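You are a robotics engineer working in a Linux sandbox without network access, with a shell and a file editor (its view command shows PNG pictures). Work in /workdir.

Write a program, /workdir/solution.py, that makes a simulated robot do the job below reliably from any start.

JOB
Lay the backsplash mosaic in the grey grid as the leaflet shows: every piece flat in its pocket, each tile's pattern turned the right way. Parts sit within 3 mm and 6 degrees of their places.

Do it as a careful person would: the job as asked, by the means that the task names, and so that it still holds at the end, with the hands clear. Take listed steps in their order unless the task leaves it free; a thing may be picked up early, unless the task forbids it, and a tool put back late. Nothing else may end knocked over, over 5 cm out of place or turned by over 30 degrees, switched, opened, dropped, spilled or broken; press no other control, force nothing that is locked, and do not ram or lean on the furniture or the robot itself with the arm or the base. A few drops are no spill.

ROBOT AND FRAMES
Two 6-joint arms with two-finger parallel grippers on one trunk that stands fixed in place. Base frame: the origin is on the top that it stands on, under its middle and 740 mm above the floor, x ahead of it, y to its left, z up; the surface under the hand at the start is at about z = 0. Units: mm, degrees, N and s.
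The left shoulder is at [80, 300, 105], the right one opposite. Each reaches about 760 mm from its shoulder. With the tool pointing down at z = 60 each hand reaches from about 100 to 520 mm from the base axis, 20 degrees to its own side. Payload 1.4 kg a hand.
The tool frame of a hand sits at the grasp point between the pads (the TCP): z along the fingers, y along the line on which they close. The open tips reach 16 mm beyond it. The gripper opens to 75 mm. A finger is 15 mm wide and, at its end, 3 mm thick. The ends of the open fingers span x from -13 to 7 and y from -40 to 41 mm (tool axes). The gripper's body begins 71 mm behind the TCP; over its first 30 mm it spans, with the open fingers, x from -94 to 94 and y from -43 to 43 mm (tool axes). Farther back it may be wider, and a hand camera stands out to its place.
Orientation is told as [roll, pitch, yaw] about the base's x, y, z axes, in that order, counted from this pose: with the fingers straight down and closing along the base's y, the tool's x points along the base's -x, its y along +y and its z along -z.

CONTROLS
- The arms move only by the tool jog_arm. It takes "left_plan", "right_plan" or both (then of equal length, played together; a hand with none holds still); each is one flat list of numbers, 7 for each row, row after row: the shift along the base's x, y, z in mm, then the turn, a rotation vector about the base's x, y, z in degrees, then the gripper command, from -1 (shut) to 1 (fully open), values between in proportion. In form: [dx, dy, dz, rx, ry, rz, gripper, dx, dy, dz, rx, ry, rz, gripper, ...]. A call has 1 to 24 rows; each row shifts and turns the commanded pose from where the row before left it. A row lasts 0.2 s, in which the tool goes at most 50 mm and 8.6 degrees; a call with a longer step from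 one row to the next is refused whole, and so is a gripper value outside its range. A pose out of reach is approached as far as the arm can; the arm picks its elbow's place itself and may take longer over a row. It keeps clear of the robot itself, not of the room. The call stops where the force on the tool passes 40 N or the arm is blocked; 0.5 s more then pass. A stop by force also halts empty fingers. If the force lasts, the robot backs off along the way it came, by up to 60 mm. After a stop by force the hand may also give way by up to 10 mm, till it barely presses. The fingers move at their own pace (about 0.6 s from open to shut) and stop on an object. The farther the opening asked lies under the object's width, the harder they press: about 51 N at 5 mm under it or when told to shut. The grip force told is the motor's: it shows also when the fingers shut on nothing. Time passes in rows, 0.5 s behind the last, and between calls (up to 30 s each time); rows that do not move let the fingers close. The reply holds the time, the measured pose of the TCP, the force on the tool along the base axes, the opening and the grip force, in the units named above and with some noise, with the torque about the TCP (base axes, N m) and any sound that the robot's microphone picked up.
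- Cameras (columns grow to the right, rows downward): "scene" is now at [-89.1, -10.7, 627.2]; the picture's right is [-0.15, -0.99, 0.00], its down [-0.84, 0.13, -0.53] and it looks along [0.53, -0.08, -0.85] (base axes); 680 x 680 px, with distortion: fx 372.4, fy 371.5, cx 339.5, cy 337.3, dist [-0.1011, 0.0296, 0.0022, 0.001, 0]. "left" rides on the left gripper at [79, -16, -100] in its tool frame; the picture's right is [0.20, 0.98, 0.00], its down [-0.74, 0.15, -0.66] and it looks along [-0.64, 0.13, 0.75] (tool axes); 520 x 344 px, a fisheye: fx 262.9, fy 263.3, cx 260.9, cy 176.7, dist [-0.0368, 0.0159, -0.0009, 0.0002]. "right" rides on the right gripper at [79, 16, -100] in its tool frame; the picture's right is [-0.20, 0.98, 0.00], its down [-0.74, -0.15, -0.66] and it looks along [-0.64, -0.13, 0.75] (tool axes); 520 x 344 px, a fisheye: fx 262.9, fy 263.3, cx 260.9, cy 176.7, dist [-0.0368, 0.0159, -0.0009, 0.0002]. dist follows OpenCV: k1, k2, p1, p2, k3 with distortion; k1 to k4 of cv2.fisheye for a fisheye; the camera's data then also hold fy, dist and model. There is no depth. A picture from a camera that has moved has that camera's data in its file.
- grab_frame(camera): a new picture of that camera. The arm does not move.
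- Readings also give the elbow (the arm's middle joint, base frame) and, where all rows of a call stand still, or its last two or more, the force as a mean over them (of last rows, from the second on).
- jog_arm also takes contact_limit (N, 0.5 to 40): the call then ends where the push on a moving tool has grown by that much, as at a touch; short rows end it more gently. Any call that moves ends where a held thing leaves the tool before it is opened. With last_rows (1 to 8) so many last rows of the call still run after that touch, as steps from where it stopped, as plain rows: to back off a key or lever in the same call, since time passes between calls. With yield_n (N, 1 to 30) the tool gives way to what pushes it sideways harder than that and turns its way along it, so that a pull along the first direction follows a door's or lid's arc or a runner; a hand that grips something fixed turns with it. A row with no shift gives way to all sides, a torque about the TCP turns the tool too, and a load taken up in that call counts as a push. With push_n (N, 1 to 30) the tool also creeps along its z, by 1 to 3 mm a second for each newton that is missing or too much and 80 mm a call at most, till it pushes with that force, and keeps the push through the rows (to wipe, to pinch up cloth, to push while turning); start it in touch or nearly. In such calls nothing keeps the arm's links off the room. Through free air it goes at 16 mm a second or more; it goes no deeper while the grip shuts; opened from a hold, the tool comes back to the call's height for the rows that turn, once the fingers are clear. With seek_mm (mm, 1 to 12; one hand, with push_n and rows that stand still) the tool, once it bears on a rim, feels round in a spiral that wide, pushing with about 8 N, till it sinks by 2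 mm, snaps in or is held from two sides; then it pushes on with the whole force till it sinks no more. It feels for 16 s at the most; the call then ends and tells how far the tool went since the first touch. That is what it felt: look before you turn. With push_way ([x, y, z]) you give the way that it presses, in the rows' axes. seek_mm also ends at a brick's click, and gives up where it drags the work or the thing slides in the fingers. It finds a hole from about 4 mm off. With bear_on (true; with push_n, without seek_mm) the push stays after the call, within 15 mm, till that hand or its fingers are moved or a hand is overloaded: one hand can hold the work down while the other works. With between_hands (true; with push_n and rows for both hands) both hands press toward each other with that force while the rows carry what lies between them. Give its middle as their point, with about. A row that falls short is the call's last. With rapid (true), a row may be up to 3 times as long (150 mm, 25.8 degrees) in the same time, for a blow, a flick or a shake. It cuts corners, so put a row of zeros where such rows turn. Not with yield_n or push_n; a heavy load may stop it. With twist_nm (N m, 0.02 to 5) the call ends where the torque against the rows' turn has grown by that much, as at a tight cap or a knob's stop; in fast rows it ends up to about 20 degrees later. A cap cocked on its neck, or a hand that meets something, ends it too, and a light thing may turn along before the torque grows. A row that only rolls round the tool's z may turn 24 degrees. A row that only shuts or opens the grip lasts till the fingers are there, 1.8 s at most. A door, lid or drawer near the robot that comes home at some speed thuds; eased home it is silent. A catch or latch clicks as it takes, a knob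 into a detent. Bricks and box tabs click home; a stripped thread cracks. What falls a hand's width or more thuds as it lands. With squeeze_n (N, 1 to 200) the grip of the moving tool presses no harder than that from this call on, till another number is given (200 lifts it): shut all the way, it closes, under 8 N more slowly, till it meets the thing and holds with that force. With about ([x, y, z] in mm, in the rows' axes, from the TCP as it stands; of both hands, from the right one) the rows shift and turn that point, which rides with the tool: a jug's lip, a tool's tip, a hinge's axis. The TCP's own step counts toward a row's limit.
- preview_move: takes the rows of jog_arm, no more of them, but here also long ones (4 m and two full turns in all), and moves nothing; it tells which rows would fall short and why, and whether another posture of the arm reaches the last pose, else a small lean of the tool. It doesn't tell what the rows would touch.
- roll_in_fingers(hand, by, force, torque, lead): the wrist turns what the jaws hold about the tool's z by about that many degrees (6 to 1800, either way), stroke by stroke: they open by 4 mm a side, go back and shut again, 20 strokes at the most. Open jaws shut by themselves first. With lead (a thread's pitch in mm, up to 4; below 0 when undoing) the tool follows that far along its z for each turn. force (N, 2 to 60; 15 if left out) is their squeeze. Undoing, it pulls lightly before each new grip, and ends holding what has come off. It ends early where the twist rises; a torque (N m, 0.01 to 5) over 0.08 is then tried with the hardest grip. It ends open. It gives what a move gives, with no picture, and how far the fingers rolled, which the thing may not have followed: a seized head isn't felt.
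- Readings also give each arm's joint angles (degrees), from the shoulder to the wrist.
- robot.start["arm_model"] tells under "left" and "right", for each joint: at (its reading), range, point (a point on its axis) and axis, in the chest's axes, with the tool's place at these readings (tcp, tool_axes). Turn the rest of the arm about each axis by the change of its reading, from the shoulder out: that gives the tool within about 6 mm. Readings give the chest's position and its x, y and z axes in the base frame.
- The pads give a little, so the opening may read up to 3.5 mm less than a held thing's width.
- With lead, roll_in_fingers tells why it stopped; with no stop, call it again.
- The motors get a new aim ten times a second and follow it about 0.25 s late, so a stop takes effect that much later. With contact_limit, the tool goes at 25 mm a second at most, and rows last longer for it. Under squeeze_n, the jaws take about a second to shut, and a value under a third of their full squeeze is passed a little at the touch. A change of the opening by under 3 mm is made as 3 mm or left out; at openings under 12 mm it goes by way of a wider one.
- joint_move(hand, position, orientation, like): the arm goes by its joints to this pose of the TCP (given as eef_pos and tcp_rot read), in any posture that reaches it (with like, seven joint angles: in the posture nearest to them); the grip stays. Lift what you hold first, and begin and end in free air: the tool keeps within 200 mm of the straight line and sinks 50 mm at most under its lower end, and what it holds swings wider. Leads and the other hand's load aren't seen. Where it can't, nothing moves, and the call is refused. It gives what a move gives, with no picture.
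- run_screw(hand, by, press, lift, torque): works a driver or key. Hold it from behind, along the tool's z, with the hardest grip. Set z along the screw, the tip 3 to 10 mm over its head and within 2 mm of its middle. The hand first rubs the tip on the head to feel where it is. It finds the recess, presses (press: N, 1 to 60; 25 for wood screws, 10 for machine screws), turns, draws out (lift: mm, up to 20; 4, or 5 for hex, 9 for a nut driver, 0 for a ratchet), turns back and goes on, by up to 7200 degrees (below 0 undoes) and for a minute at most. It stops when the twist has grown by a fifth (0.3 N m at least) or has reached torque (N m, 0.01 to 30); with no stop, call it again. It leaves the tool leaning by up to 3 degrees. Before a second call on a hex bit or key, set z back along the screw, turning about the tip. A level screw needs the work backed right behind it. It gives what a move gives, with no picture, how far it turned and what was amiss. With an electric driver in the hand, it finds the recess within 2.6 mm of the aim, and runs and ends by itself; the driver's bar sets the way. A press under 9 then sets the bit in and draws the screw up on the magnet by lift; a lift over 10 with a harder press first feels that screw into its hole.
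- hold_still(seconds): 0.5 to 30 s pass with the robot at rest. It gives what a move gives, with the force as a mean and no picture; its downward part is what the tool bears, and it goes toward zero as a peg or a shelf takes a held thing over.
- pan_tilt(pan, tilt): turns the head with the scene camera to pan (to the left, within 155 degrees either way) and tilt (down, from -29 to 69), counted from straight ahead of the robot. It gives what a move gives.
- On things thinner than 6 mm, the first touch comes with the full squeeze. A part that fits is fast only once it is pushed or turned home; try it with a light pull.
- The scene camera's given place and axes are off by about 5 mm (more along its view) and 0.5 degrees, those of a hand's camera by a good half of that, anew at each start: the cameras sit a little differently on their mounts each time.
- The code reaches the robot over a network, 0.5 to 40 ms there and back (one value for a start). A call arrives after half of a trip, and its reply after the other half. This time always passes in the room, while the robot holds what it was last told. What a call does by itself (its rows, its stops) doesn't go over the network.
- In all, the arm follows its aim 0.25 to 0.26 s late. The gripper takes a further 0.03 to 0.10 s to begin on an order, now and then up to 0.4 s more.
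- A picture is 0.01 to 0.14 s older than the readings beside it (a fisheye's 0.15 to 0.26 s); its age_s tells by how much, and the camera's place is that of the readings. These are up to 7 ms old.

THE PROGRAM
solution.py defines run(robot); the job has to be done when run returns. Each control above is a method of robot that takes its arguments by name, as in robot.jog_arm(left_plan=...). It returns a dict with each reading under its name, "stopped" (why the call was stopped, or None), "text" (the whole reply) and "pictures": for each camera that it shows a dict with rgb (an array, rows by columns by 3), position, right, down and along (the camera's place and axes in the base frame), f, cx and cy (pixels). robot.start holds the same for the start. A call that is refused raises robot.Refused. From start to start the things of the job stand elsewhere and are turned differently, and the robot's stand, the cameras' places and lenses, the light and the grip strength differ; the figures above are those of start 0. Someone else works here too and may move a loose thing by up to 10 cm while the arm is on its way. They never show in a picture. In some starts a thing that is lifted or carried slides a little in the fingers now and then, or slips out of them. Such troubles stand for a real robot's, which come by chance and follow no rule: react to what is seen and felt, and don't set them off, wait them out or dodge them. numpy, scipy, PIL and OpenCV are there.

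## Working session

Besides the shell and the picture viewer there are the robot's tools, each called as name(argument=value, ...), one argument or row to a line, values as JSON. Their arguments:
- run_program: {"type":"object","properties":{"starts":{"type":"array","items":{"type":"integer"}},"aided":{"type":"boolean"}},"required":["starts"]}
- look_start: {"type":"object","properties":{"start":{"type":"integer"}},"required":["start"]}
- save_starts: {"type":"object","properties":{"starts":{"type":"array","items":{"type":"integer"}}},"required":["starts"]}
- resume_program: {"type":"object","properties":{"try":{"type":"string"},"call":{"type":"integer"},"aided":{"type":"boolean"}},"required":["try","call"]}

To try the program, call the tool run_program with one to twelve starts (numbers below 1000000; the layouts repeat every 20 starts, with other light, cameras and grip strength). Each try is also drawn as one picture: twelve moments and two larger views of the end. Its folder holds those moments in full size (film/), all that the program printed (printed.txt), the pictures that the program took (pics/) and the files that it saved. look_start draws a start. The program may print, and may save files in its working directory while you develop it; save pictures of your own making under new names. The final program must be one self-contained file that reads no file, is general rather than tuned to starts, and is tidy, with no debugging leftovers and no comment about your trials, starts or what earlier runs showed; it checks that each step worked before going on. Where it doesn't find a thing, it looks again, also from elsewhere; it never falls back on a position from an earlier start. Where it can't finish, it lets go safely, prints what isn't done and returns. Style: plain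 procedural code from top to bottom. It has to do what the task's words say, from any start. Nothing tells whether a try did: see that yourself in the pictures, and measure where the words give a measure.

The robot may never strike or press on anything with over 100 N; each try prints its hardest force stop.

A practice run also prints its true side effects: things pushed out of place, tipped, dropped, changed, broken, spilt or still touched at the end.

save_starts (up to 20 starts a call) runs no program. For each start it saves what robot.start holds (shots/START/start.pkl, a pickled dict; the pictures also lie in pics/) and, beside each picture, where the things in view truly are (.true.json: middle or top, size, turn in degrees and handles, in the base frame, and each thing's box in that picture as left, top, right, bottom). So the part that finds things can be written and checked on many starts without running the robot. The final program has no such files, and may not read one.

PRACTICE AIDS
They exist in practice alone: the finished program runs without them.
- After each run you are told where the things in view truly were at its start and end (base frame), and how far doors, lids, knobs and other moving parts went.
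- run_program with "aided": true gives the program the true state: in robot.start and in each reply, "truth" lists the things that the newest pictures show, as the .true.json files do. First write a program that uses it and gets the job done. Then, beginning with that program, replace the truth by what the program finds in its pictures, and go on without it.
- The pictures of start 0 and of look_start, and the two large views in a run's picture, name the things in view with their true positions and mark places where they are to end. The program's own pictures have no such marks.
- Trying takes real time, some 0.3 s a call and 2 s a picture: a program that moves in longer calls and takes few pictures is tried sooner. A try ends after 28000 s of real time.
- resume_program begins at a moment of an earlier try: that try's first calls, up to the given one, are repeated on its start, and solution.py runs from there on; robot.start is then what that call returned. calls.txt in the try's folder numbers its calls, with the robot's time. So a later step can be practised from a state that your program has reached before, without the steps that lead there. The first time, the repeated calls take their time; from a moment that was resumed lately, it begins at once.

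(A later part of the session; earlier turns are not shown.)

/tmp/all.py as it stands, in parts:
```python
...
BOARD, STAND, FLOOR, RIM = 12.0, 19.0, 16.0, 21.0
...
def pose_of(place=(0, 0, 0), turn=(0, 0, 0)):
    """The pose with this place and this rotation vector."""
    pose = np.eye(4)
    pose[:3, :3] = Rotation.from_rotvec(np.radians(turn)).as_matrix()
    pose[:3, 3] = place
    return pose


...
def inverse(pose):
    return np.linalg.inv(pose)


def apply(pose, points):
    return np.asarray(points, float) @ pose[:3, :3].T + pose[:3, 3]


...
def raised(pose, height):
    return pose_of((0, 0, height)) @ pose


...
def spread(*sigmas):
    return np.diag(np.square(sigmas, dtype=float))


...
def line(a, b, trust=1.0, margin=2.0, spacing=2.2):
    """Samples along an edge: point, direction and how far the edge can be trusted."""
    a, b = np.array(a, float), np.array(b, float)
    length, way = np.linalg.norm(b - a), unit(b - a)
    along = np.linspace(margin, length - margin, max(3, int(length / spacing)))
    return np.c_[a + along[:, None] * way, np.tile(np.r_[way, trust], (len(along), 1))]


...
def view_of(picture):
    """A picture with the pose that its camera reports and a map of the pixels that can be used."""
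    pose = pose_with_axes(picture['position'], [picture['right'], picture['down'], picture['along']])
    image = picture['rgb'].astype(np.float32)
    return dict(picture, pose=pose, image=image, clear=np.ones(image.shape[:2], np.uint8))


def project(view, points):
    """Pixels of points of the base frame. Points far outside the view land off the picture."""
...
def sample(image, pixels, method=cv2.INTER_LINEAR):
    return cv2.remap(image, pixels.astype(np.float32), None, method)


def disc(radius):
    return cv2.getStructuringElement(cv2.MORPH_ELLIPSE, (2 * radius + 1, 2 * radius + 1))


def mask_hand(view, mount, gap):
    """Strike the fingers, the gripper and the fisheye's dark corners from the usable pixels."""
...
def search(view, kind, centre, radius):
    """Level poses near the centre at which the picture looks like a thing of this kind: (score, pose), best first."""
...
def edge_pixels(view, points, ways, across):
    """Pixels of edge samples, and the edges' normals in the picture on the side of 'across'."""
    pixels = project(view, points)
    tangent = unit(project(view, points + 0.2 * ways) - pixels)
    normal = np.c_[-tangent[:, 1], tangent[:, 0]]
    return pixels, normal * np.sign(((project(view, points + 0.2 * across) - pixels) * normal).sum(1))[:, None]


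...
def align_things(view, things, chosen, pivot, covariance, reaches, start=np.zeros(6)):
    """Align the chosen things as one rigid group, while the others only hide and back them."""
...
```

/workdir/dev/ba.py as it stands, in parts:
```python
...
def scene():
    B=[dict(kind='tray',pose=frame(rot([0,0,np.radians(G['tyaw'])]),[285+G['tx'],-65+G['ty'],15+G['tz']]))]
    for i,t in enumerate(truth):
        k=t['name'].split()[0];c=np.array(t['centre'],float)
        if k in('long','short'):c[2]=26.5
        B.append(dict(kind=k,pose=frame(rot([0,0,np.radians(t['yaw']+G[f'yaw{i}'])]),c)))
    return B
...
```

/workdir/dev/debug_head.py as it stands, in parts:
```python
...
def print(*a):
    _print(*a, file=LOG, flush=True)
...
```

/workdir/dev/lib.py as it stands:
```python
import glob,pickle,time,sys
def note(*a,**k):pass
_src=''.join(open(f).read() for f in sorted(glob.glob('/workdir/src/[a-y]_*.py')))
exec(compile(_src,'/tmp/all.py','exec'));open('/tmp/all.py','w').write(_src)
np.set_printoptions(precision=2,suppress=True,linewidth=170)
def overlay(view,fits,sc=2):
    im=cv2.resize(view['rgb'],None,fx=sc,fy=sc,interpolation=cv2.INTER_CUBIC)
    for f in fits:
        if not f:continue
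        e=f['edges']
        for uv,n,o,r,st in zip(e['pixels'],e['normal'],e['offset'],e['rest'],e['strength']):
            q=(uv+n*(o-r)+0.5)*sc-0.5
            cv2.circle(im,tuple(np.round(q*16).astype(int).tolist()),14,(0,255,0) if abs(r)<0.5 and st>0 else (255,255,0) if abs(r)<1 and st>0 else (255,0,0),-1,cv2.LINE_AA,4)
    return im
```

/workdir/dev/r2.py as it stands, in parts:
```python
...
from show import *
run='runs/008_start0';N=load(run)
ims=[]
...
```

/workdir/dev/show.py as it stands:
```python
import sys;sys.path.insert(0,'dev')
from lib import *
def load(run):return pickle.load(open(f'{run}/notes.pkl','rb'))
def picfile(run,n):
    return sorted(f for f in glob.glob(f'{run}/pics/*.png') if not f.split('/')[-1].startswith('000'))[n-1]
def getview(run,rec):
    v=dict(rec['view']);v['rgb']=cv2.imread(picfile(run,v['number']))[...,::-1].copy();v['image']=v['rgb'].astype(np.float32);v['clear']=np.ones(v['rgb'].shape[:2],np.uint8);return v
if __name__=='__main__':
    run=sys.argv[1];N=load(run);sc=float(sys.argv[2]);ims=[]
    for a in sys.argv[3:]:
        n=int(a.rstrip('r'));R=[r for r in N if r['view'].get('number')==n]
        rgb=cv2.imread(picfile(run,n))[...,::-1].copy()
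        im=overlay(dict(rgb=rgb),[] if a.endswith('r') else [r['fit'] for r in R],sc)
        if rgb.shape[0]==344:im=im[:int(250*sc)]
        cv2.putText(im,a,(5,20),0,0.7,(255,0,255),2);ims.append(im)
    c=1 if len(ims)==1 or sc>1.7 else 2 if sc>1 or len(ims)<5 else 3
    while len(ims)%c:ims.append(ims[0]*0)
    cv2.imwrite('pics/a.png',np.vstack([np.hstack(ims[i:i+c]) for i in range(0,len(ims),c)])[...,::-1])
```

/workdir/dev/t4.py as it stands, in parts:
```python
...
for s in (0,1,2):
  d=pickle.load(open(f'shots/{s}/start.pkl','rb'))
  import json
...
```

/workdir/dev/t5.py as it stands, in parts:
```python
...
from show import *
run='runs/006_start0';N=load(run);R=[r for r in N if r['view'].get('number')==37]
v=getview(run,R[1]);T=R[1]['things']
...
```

View /workdir/pics/a.png

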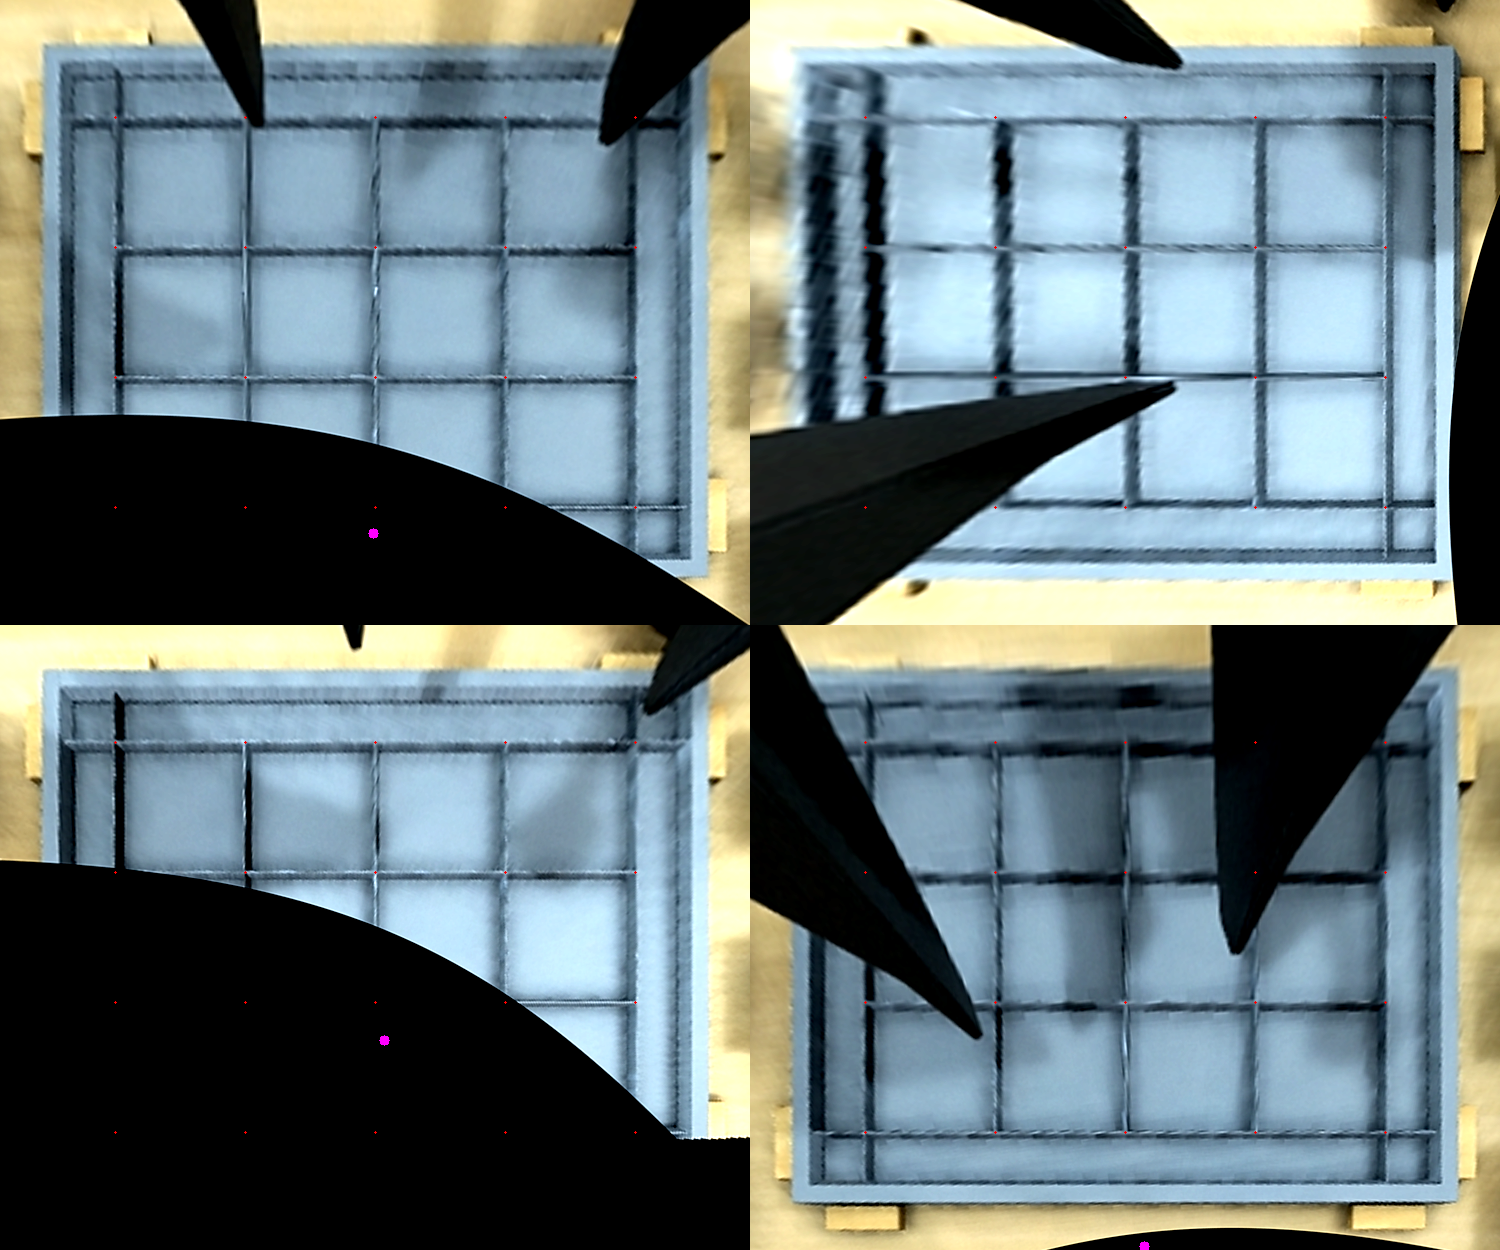

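```bash
cd /workdir && cat > dev/r3.py <<'E'
import sys;sys.path.insert(0,'dev')
from show import *
from scipy.ndimage import gaussian_filter1d as gf
def good(run,nums=None,dz=0):
    N=load(run)
    for r in N:
        if r['tag']=='grid' and r['fit'] and (r['view']['number'] in nums):
            v=getview(run,r);v['pose']=inverse(r['fit']['motion'])@v['pose'];G=raised(r['things'][0]['pose'],dz)
            mask_hand(v,r['arm']['mount'],r['arm']['gap'])
            th=[dict(kind='grid',pose=G)]
            f=align_things(v,th,[0],v['pose'][:3,3],spread(9,9,9,3,3,3),(3,2,2))
            v['pose']=inverse(f['motion'])@v['pose']
            yield v,G,f['share']
if __name__=='__main__':
  ribs=np.vstack([line((x,-104,1.5),(x,104,1.5),spacing=4) for x in(-78,-26,26,78)]+[line((-78,y,1.5),(78,y,1.5),spacing=4) for y in(-104,-52,0,52,104)])
  for run,nums,dz in(('runs/008_start0',range(9,15),0),('runs/006_start0',range(3,15),2.5),('runs/008_start2',(10,11),0)):
    out=[]
    for v,G,sh in good(run,nums,dz):
        P=apply(G,ribs[:,:3]);W=ribs[:,3:6]@G[:3,:3].T;A=np.cross(W,[0,0,1])
        ok=sample(cv2.erode(v['clear'],disc(5)),project(v,P[None]),cv2.INTER_NEAREST)[0]>0
        P,W,A=P[ok],W[ok],A[ok];eye=v['pose'][:3,3]
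        A=A*np.sign(((eye-P)*A).sum(1))[:,None]
        px,n=edge_pixels(v,P,W,A);scale=((project(v,P+0.1*A)-px)*n).sum(1)/0.1
        tan=((eye-P)*A).sum(1)/(eye[2]-P[:,2])
        st=np.arange(-12,12.1,0.5);t=np.c_[-n[:,1],n[:,0]][:,None]
        prof=np.mean([sample(v['image'],px[:,None]+st[:,None]*n[:,None]+k*t,cv2.INTER_CUBIC) for k in(-1.2,0,1.2)],0).mean(2)
        d=gf(prof,3.5,axis=1,order=2)[:,16:33];a=np.clip(d.argmax(1),1,15);r=np.arange(len(a))
        o=st[16:33][a]+0.25*(d[r,a-1]-d[r,a+1])/np.minimum(d[r,a-1]-2*d[r,a]+d[r,a+1],-1e-9)
        out.append(np.c_[tan,o/scale,o,d[r,a]*3.5**2,A[:,0],A[:,1]])
    o=np.vstack(out);print(run)
    for lo,hi in((0,.1),(.1,.25),(.25,.45),(.45,.7),(.7,1),(1,1.5),(1.5,3)):
        m=(o[:,0]>=lo)&(o[:,0]<hi)
        if m.sum():print(lo,m.sum(),'mm',np.median(o[m,1]).round(2),'mad',(1.48*np.median(np.abs(o[m,1]-np.median(o[m,1])))).round(2),'px>1',np.mean(np.abs(o[m,2])>1).round(2),'st',np.percentile(o[m,3],(10,50)).round(1))
    print(' bias xy',np.linalg.lstsq(np.c_[o[:,4:6],o[:,0],np.ones(len(o))],np.clip(o[:,1],-1.5,1.5),rcond=None)[0])
E
python3 dev/r3.py
```

```text
runs/008_start0
0 177 mm 0.15 mad 2.15 px>1 0.85 st [4.8 7.3]
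0.1 183 mm 0.67 mad 0.84 px>1 0.54 st [ 6.  11.2]
0.25 353 mm 0.93 mad 0.25 px>1 0.75 st [ 6.1 11.4]
0.45 494 mm 0.77 mad 0.3 px>1 0.38 st [ 8.5 14.9]
0.7 292 mm 0.86 mad 0.18 px>1 0.18 st [10.9 17.5]
1 143 mm 0.66 mad 0.19 px>1 0.03 st [11.3 19.9]
1.5 52 mm 0.49 mad 0.17 px>1 0.0 st [25.2 34.6]
 bias xy [-0.09  0.13  0.31  0.48]
runs/006_start0
0 338 mm 0.28 mad 1.96 px>1 0.75 st [4.6 6.9]
0.1 449 mm 0.89 mad 0.67 px>1 0.65 st [4.3 8.5]
0.25 573 mm 0.99 mad 0.31 px>1 0.79 st [ 5.7 10.4]
0.45 948 mm 0.82 mad 0.32 px>1 0.45 st [ 5.7 12.7]
0.7 534 mm 0.82 mad 0.24 px>1 0.24 st [ 7.7 13.4]
1 270 mm 0.62 mad 0.27 px>1 0.04 st [10.  15.3]
1.5 108 mm 0.29 mad 0.4 px>1 0.0 st [12.2 19.5]
 bias xy [-0.12  0.07  0.06  0.6 ]
runs/008_start2
0 137 mm -0.36 mad 1.0 px>1 0.59 st [4.9 8.9]
0.25 145 mm 0.85 mad 0.4 px>1 0.57 st [ 6.7 13. ]
0.45 146 mm 0.8 mad 0.18 px>1 0.31 st [ 8.2 17.9]
0.7 105 mm 0.71 mad 0.14 px>1 0.08 st [11.5 18.7]
1 69 mm 0.44 mad 0.19 px>1 0.0 st [17.8 26.9]
1.5 29 mm 0.13 mad 0.17 px>1 0.0 st [22.5 28.3]
 bias xy [ 0.23 -0.29 -0.03  0.47]
```

```bash
cd /workdir && python3 -c "
import sys;sys.path.insert(0,'dev')
from show import *
a=cv2.imread(picfile('runs/008_start0',2));b=cv2.imread(picfile('runs/008_start2',2))
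cv2.imwrite('pics/a.png',np.vstack([cv2.resize(x[130:480],None,fx=2,fy=2,interpolation=cv2.INTER_CUBIC) for x in(a,b)]))
"; head -22 runs/008_start2/log.txt; python3 -c "
import json,glob
f=glob.glob('shots/2/pics/*scene.true.json')[0]
t=json.load(open(f));t=t['things'] if isinstance(t,dict) else t
for x in t:print({k:v for k,v in x.items() if k!='box'})
"
```

```text
grid [ 343.61 -103.99   16.  ] 0.29530064322268884
  survey red 0.93 [408. 169.] 0
  survey yellow 0.93 [320.  87.] 0
  survey blue 0.92 [234.  87.] -90
  survey blue 0.92 [ 233. -297.] -90
  survey corner 0.92 [ 450. -462.] -45
  survey blue 0.91 [408.  89.] 90
  survey yellow 0.9 [320. 169.] -90
  survey blue 0.9 [234. 169.] 180
  survey green 0.89 [ 319. -295.] 90
  survey green 0.89 [ 405. -297.] -90
  survey red 0.89 [ 319. -377.] 90
  survey yellow 0.88 [ 403. -373.] 180
  survey corner 0.84 [ 490. -280.] -30
  survey yellow 0.84 [ 233. -373.] 180
  survey corner 0.84 [484.  -1.] -75
  survey short 0.79 [ 336. -443.] 0
  survey short 0.76 [339. 244.] 0
  survey corner 0.76 [506. 114.] -75
  survey long 0.73 [ 337. -492.] 0
  survey long 0.69 [338. 293.] 0
     #3 mount (0.95, 119, array([-2.39, -0.19,  3.95,  0.3 , -0.01, -0.16]))
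{'name': 'blue tile', 'centre': [230.0, 75.0, 24.0], 'size': [48.0, 48.0, 10.0], 'yaw': -93.0, 'tilt': 0, 'foot_top_z': [19.0, 29.0]}
{'name': 'yellow tile', 'centre': [230.0, -385.0, 24.0], 'size': [48.0, 48.0, 10.0], 'yaw': -178.0, 'tilt': 0, 'foot_top_z': [19.0, 29.0]}
{'name': 'yellow tile', 'centre': [315.0, 155.0, 24.0], 'size': [48.0, 48.0, 10.0], 'yaw': -89.0, 'tilt': 0, 'foot_top_z': [19.0, 29.0]}
{'name': 'blue tile', 'centre': [230.0, -305.0, 24.0], 'size': [48.0, 48.0, 10.0], 'yaw': -92.0, 'tilt': 0, 'foot_top_z': [19.0, 29.0]}
{'name': 'green tile', 'centre': [400.0, -305.0, 24.0], 'size': [48.0, 48.0, 10.0], 'yaw': -87.0, 'tilt': 0, 'foot_top_z': [19.0, 29.0]}
{'name': 'red tile', 'centre': [315.0, -385.0, 24.0], 'size': [48.0, 48.0, 10.0], 'yaw': 93.0, 'tilt': 0, 'foot_top_z': [19.0, 29.0]}
{'name': 'red tile', 'centre': [400.0, 155.0, 24.0], 'size': [48.0, 48.0, 10.0], 'yaw': -2.0, 'tilt': 0, 'foot_top_z': [19.0, 29.0]}
{'name': 'green tile', 'centre': [315.0, -305.0, 24.0], 'size': [48.0, 48.0, 10.0], 'yaw': 89.0, 'tilt': 0, 'foot_top_z': [19.0, 29.0]}
{'name': 'blue tile', 'centre': [230.0, 155.0, 24.0], 'size': [48.0, 48.0, 10.0], 'yaw': -177.0, 'tilt': 0, 'foot_top_z': [19.0, 29.0]}
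{'name': 'yellow tile', 'centre': [315.0, 75.0, 24.0], 'size': [48.0, 48.0, 10.0], 'yaw': -1.0, 'tilt': 0, 'foot_top_z': [19.0, 29.0]}
{'name': 'yellow tile', 'centre': [400.0, -385.0, 24.0], 'size': [48.0, 48.0, 10.0], 'yaw': 179.0, 'tilt': 0, 'foot_top_z': [19.0, 29.0]}
{'name': 'blue tile', 'centre': [400.0, 75.0, 24.0], 'size': [48.0, 48.0, 10.0], 'yaw': 88.0, 'tilt': 0, 'foot_top_z': [19.0, 29.0]}
{'name': 'long border strip', 'centre': [335.0, 280.0, 27.0], 'size': [204.0, 16.0, 15.0], 'yaw': 0.0, 'tilt': 0, 'foot_top_z': [19.0, 34.0]}
{'name': 'short border strip', 'centre': [335.0, 230.0, 27.0], 'size': [152.0, 16.0, 15.0], 'yaw': 0.0, 'tilt': 0, 'foot_top_z': [19.0, 34.0]}
{'name': 'long border strip', 'centre': [335.0, -510.0, 27.0], 'size': [204.0, 16.0, 15.0], 'yaw': 0.0, 'tilt': 0, 'foot_top_z': [19.0, 34.0]}
{'name': 'short border strip', 'centre': [335.0, -460.0, 27.0], 'size': [152.0, 16.0, 15.0], 'yaw': 0.0, 'tilt': 0, 'foot_top_z': [19.0, 34.0]}
```

View /workdir/pics/a.png

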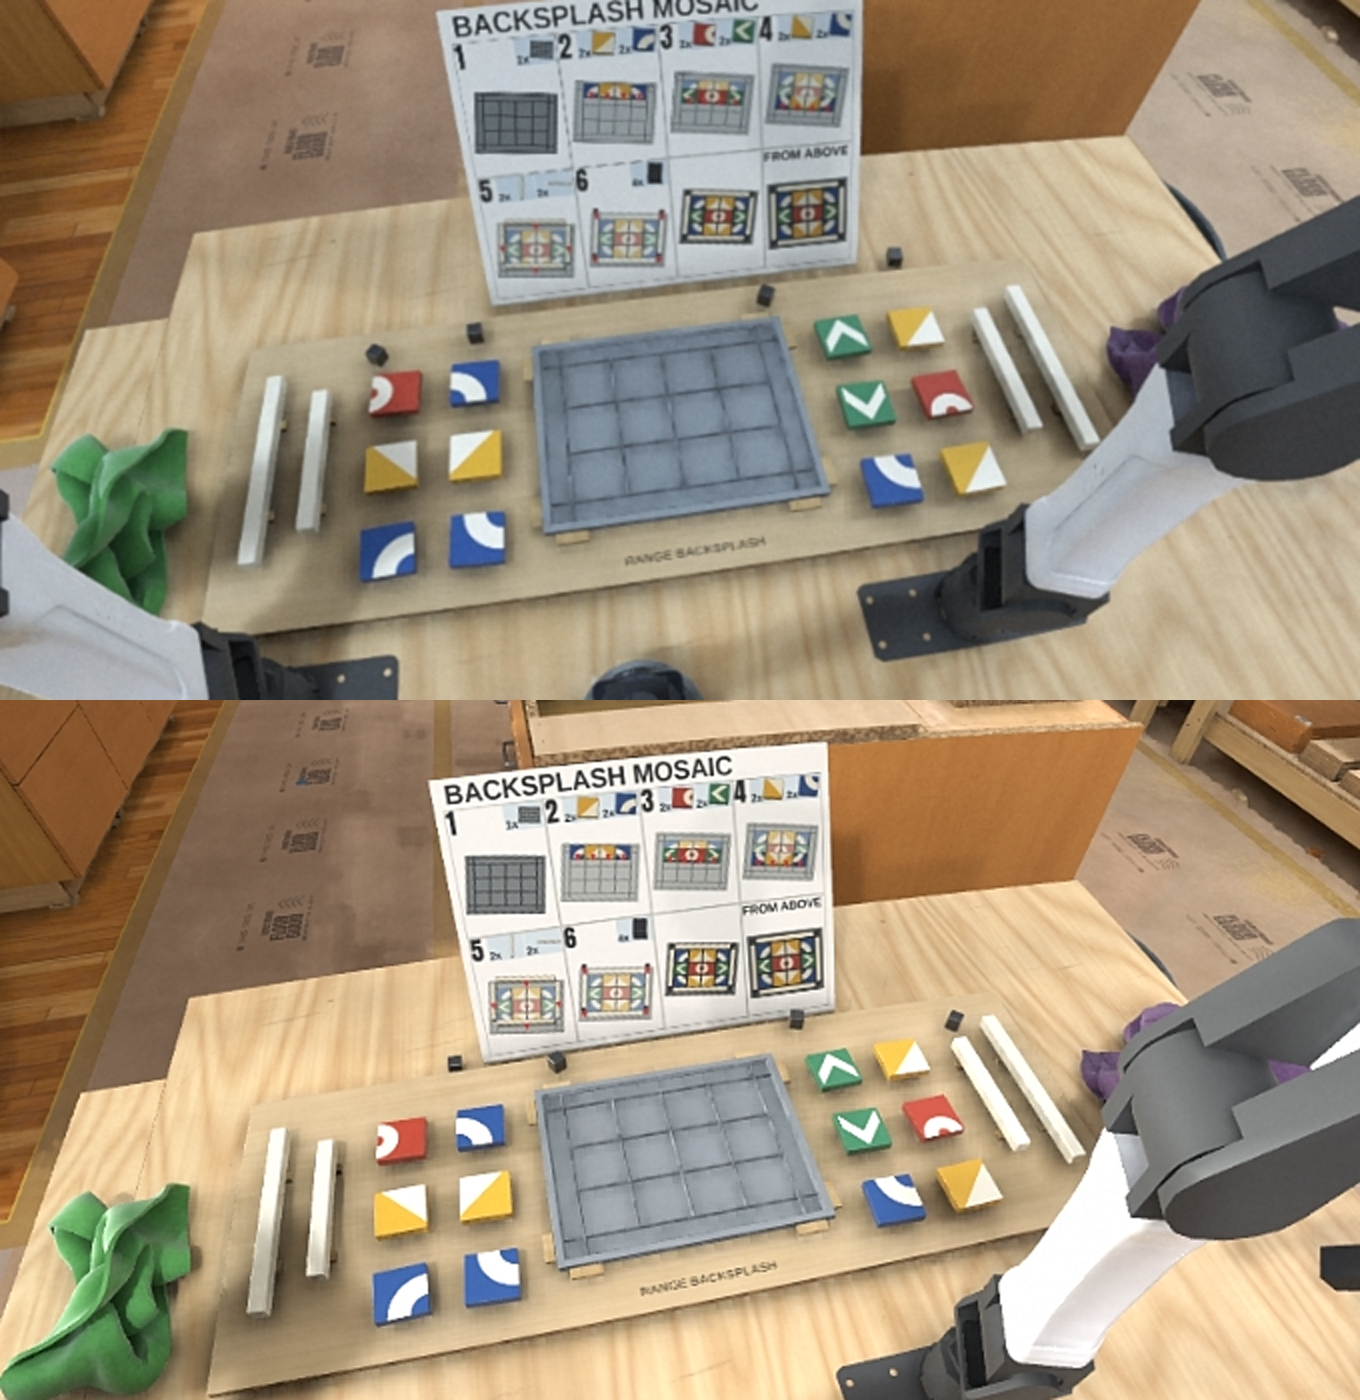

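```bash
cd /workdir && python3 -c "
import json,glob,collections
c=collections.Counter()
for f in sorted(glob.glob('**/*.true.json',recursive=True)):
    t=json.load(open(f));t=t['things'] if isinstance(t,dict) else t
    for x in t:
        c[x['name']]+=1
        if 'tile' not in x['name'] and 'strip' not in x['name']:print(f,{k:v for k,v in x.items()})
print(c)
" | tail -30; cat runs/008_start0/printed.txt | tail -20; ls; ls pics
```

```text
Counter({'blue tile': 240, 'yellow tile': 234, 'green tile': 120, 'red tile': 120, 'long border strip': 120, 'short border strip': 120, 'corner tile': 6})
real 758 cpu 18
dev
pics
runs
shots
solution.py
src
start0
a.png
sheet0.png
sheet1.png
sheet2.png
sheet3.png
sheet4.png
z1.png
z2.png
z3.png
```

```bash
cd /workdir && python3 -c "
import json,glob,collections
for f in sorted(glob.glob('**/*.true.json',recursive=True)):
    t=json.load(open(f));t=t['things'] if isinstance(t,dict) else t
    for x in t:
        if 'corner' in x['name']:print(f,x)
"; cat > dev/r4.py <<'E'
import sys;sys.path.insert(0,'dev')
from lib import *
import json
ims=[]
for s in range(20):
    st=pickle.load(open(f'shots/{s}/start.pkl','rb'));v=view_of(st['pictures']['scene'])
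    sc,G=search(v,'grid',np.array([300,0,FLOOR]),300)[0]
    f=align_things(v,[dict(kind='grid',pose=G)],[0],G[:3,3],spread(8,8,.01,.01,.01,3),(5,3,2));G=f['motion']@G
    xs=np.arange(230,70,-1.6);ys=np.arange(520,-560,-1.6)
    P=np.stack(np.broadcast_arrays(xs[:,None],ys[None],-4.),-1)
    im=sample(v['rgb'],project(v,apply(G,P)),cv2.INTER_CUBIC)
    for x in(150,191):cv2.line(im,(0,int((230-x)/1.6)),(25,int((230-x)/1.6)),(255,0,0))
    cv2.putText(im,str(s),(30,20),0,0.7,(255,0,255),2);ims.append(im)
cv2.imwrite('pics/a.png',np.hstack([np.vstack(ims[:10]),np.vstack(ims[10:])])[...,::-1])
E
python3 dev/r4.py
```

```text
shots/14/pics/000_left.true.json {'name': 'corner tile', 'centre': [422.0, 36.0, 22.0], 'size': [16.0, 16.0, 19.0], 'yaw': -98.0, 'tilt': 0, 'foot_top_z': [12.0, 31.0], 'box': [21, 76, 45, 103]}
shots/14/pics/000_right.true.json {'name': 'corner tile', 'centre': [422.0, 36.0, 22.0], 'size': [16.0, 16.0, 19.0], 'yaw': -98.0, 'tilt': 0, 'foot_top_z': [12.0, 31.0], 'box': [506, 56, 530, 83]}
shots/14/pics/000_scene.true.json {'name': 'corner tile', 'centre': [422.0, 36.0, 22.0], 'size': [16.0, 16.0, 19.0], 'yaw': -98.0, 'tilt': 0, 'foot_top_z': [12.0, 31.0], 'box': [266, 254, 273, 264]}
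shots/7/pics/000_left.true.json {'name': 'corner tile', 'centre': [431.0, 27.0, 22.0], 'size': [16.0, 16.0, 19.0], 'yaw': 136.0, 'tilt': 0, 'foot_top_z': [12.0, 31.0], 'box': [5, 67, 30, 98]}
shots/7/pics/000_right.true.json {'name': 'corner tile', 'centre': [431.0, 27.0, 22.0], 'size': [16.0, 16.0, 19.0], 'yaw': 136.0, 'tilt': 0, 'foot_top_z': [12.0, 31.0], 'box': [508, 64, 530, 92]}
shots/7/pics/000_scene.true.json {'name': 'corner tile', 'centre': [431.0, 27.0, 22.0], 'size': [16.0, 16.0, 19.0], 'yaw': 136.0, 'tilt': 0, 'foot_top_z': [12.0, 31.0], 'box': [269, 264, 279, 274]}
```

View /workdir/pics/a.png

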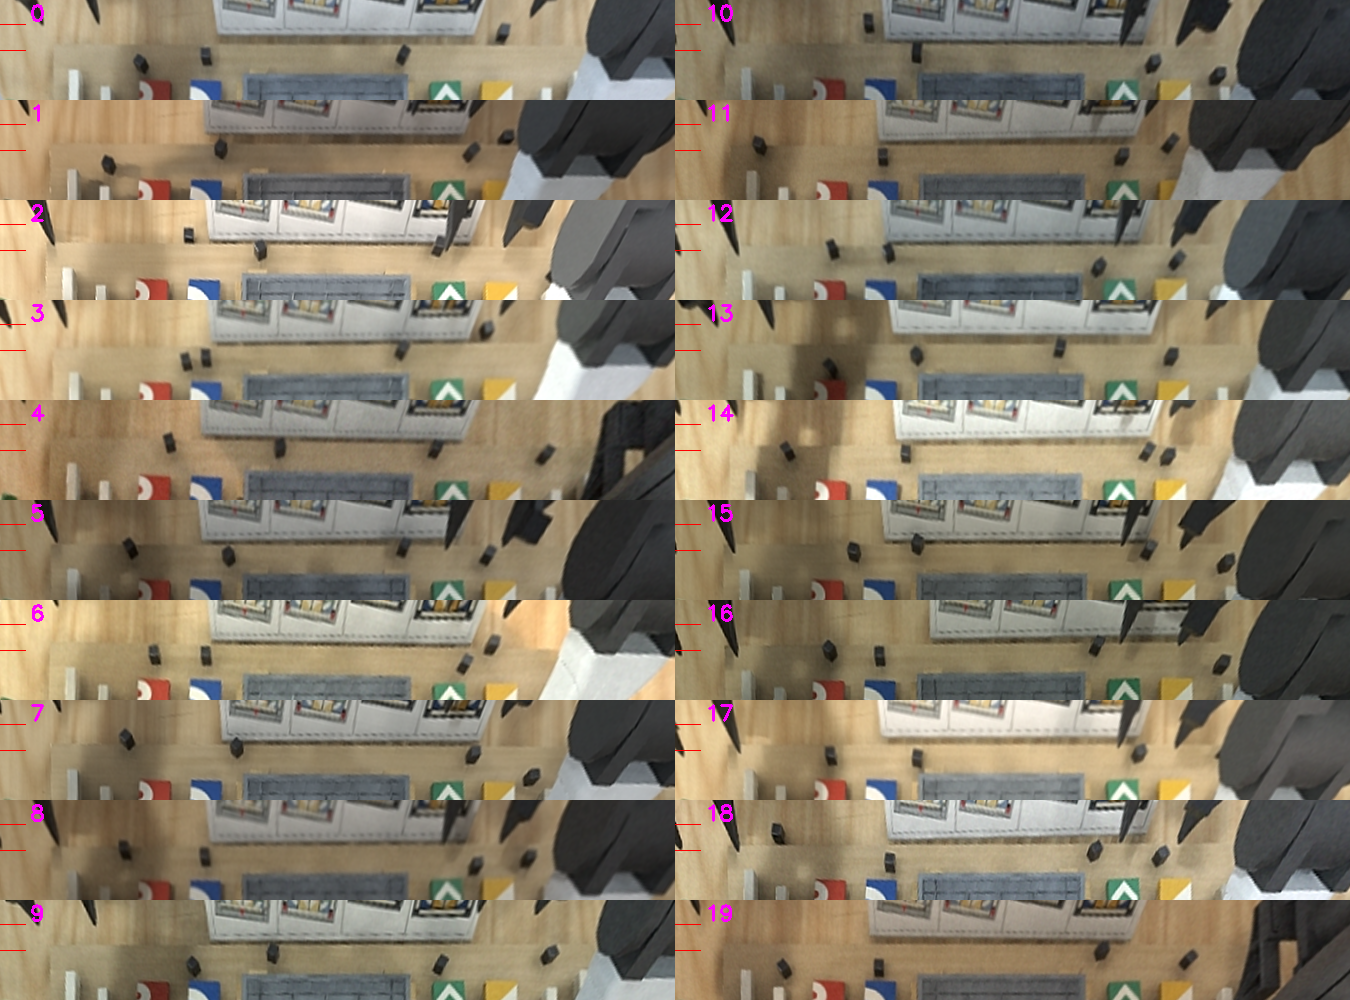

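```bash
cd /workdir && cat > dev/r5.py <<'E'
import sys;sys.path.insert(0,'dev')
from show import *
ims=[]
for run in('runs/008_start0','runs/008_start2'):
    N=load(run);r=N[0];v=getview(run,dict(view=dict(r['view'],number=2)));G=r['fit']['motion']@pose_of() if 0 else [x for x in N if 'things' in x][0]['things'][0]['pose']
for s in(0,2,13):
    st=pickle.load(open(f'shots/{s}/start.pkl','rb'));v=view_of(st['pictures']['scene'])
    sc,G=search(v,'grid',np.array([300,0,FLOOR]),300)[0]
    f=align_things(v,[dict(kind='grid',pose=G)],[0],G[:3,3],spread(8,8,.01,.01,.01,3),(5,3,2));G=f['motion']@G
    xs=np.arange(220,-220,-1.);ys=np.arange(520,-520,-1.)
    P=np.stack(np.broadcast_arrays(xs[:,None],ys[None],-4.),-1)
    im=sample(v['rgb'],project(v,apply(G,P)),cv2.INTER_CUBIC)
    im=np.clip((im-np.array([60,50,30]))*1.6,0,255).astype(np.uint8)
    for x in(-160,160):
        for y in range(-440,441,40):cv2.circle(im,(520-y,220-x),1,(255,0,0),-1)
    for x in range(-160,161,40):
        for y in (-440,440):cv2.circle(im,(520-y,220-x),1,(255,0,0),-1)
    ims.append(im)
cv2.imwrite('pics/a.png',np.vstack(ims)[...,::-1])
E
python3 dev/r5.py
```

```text
(no output)
```

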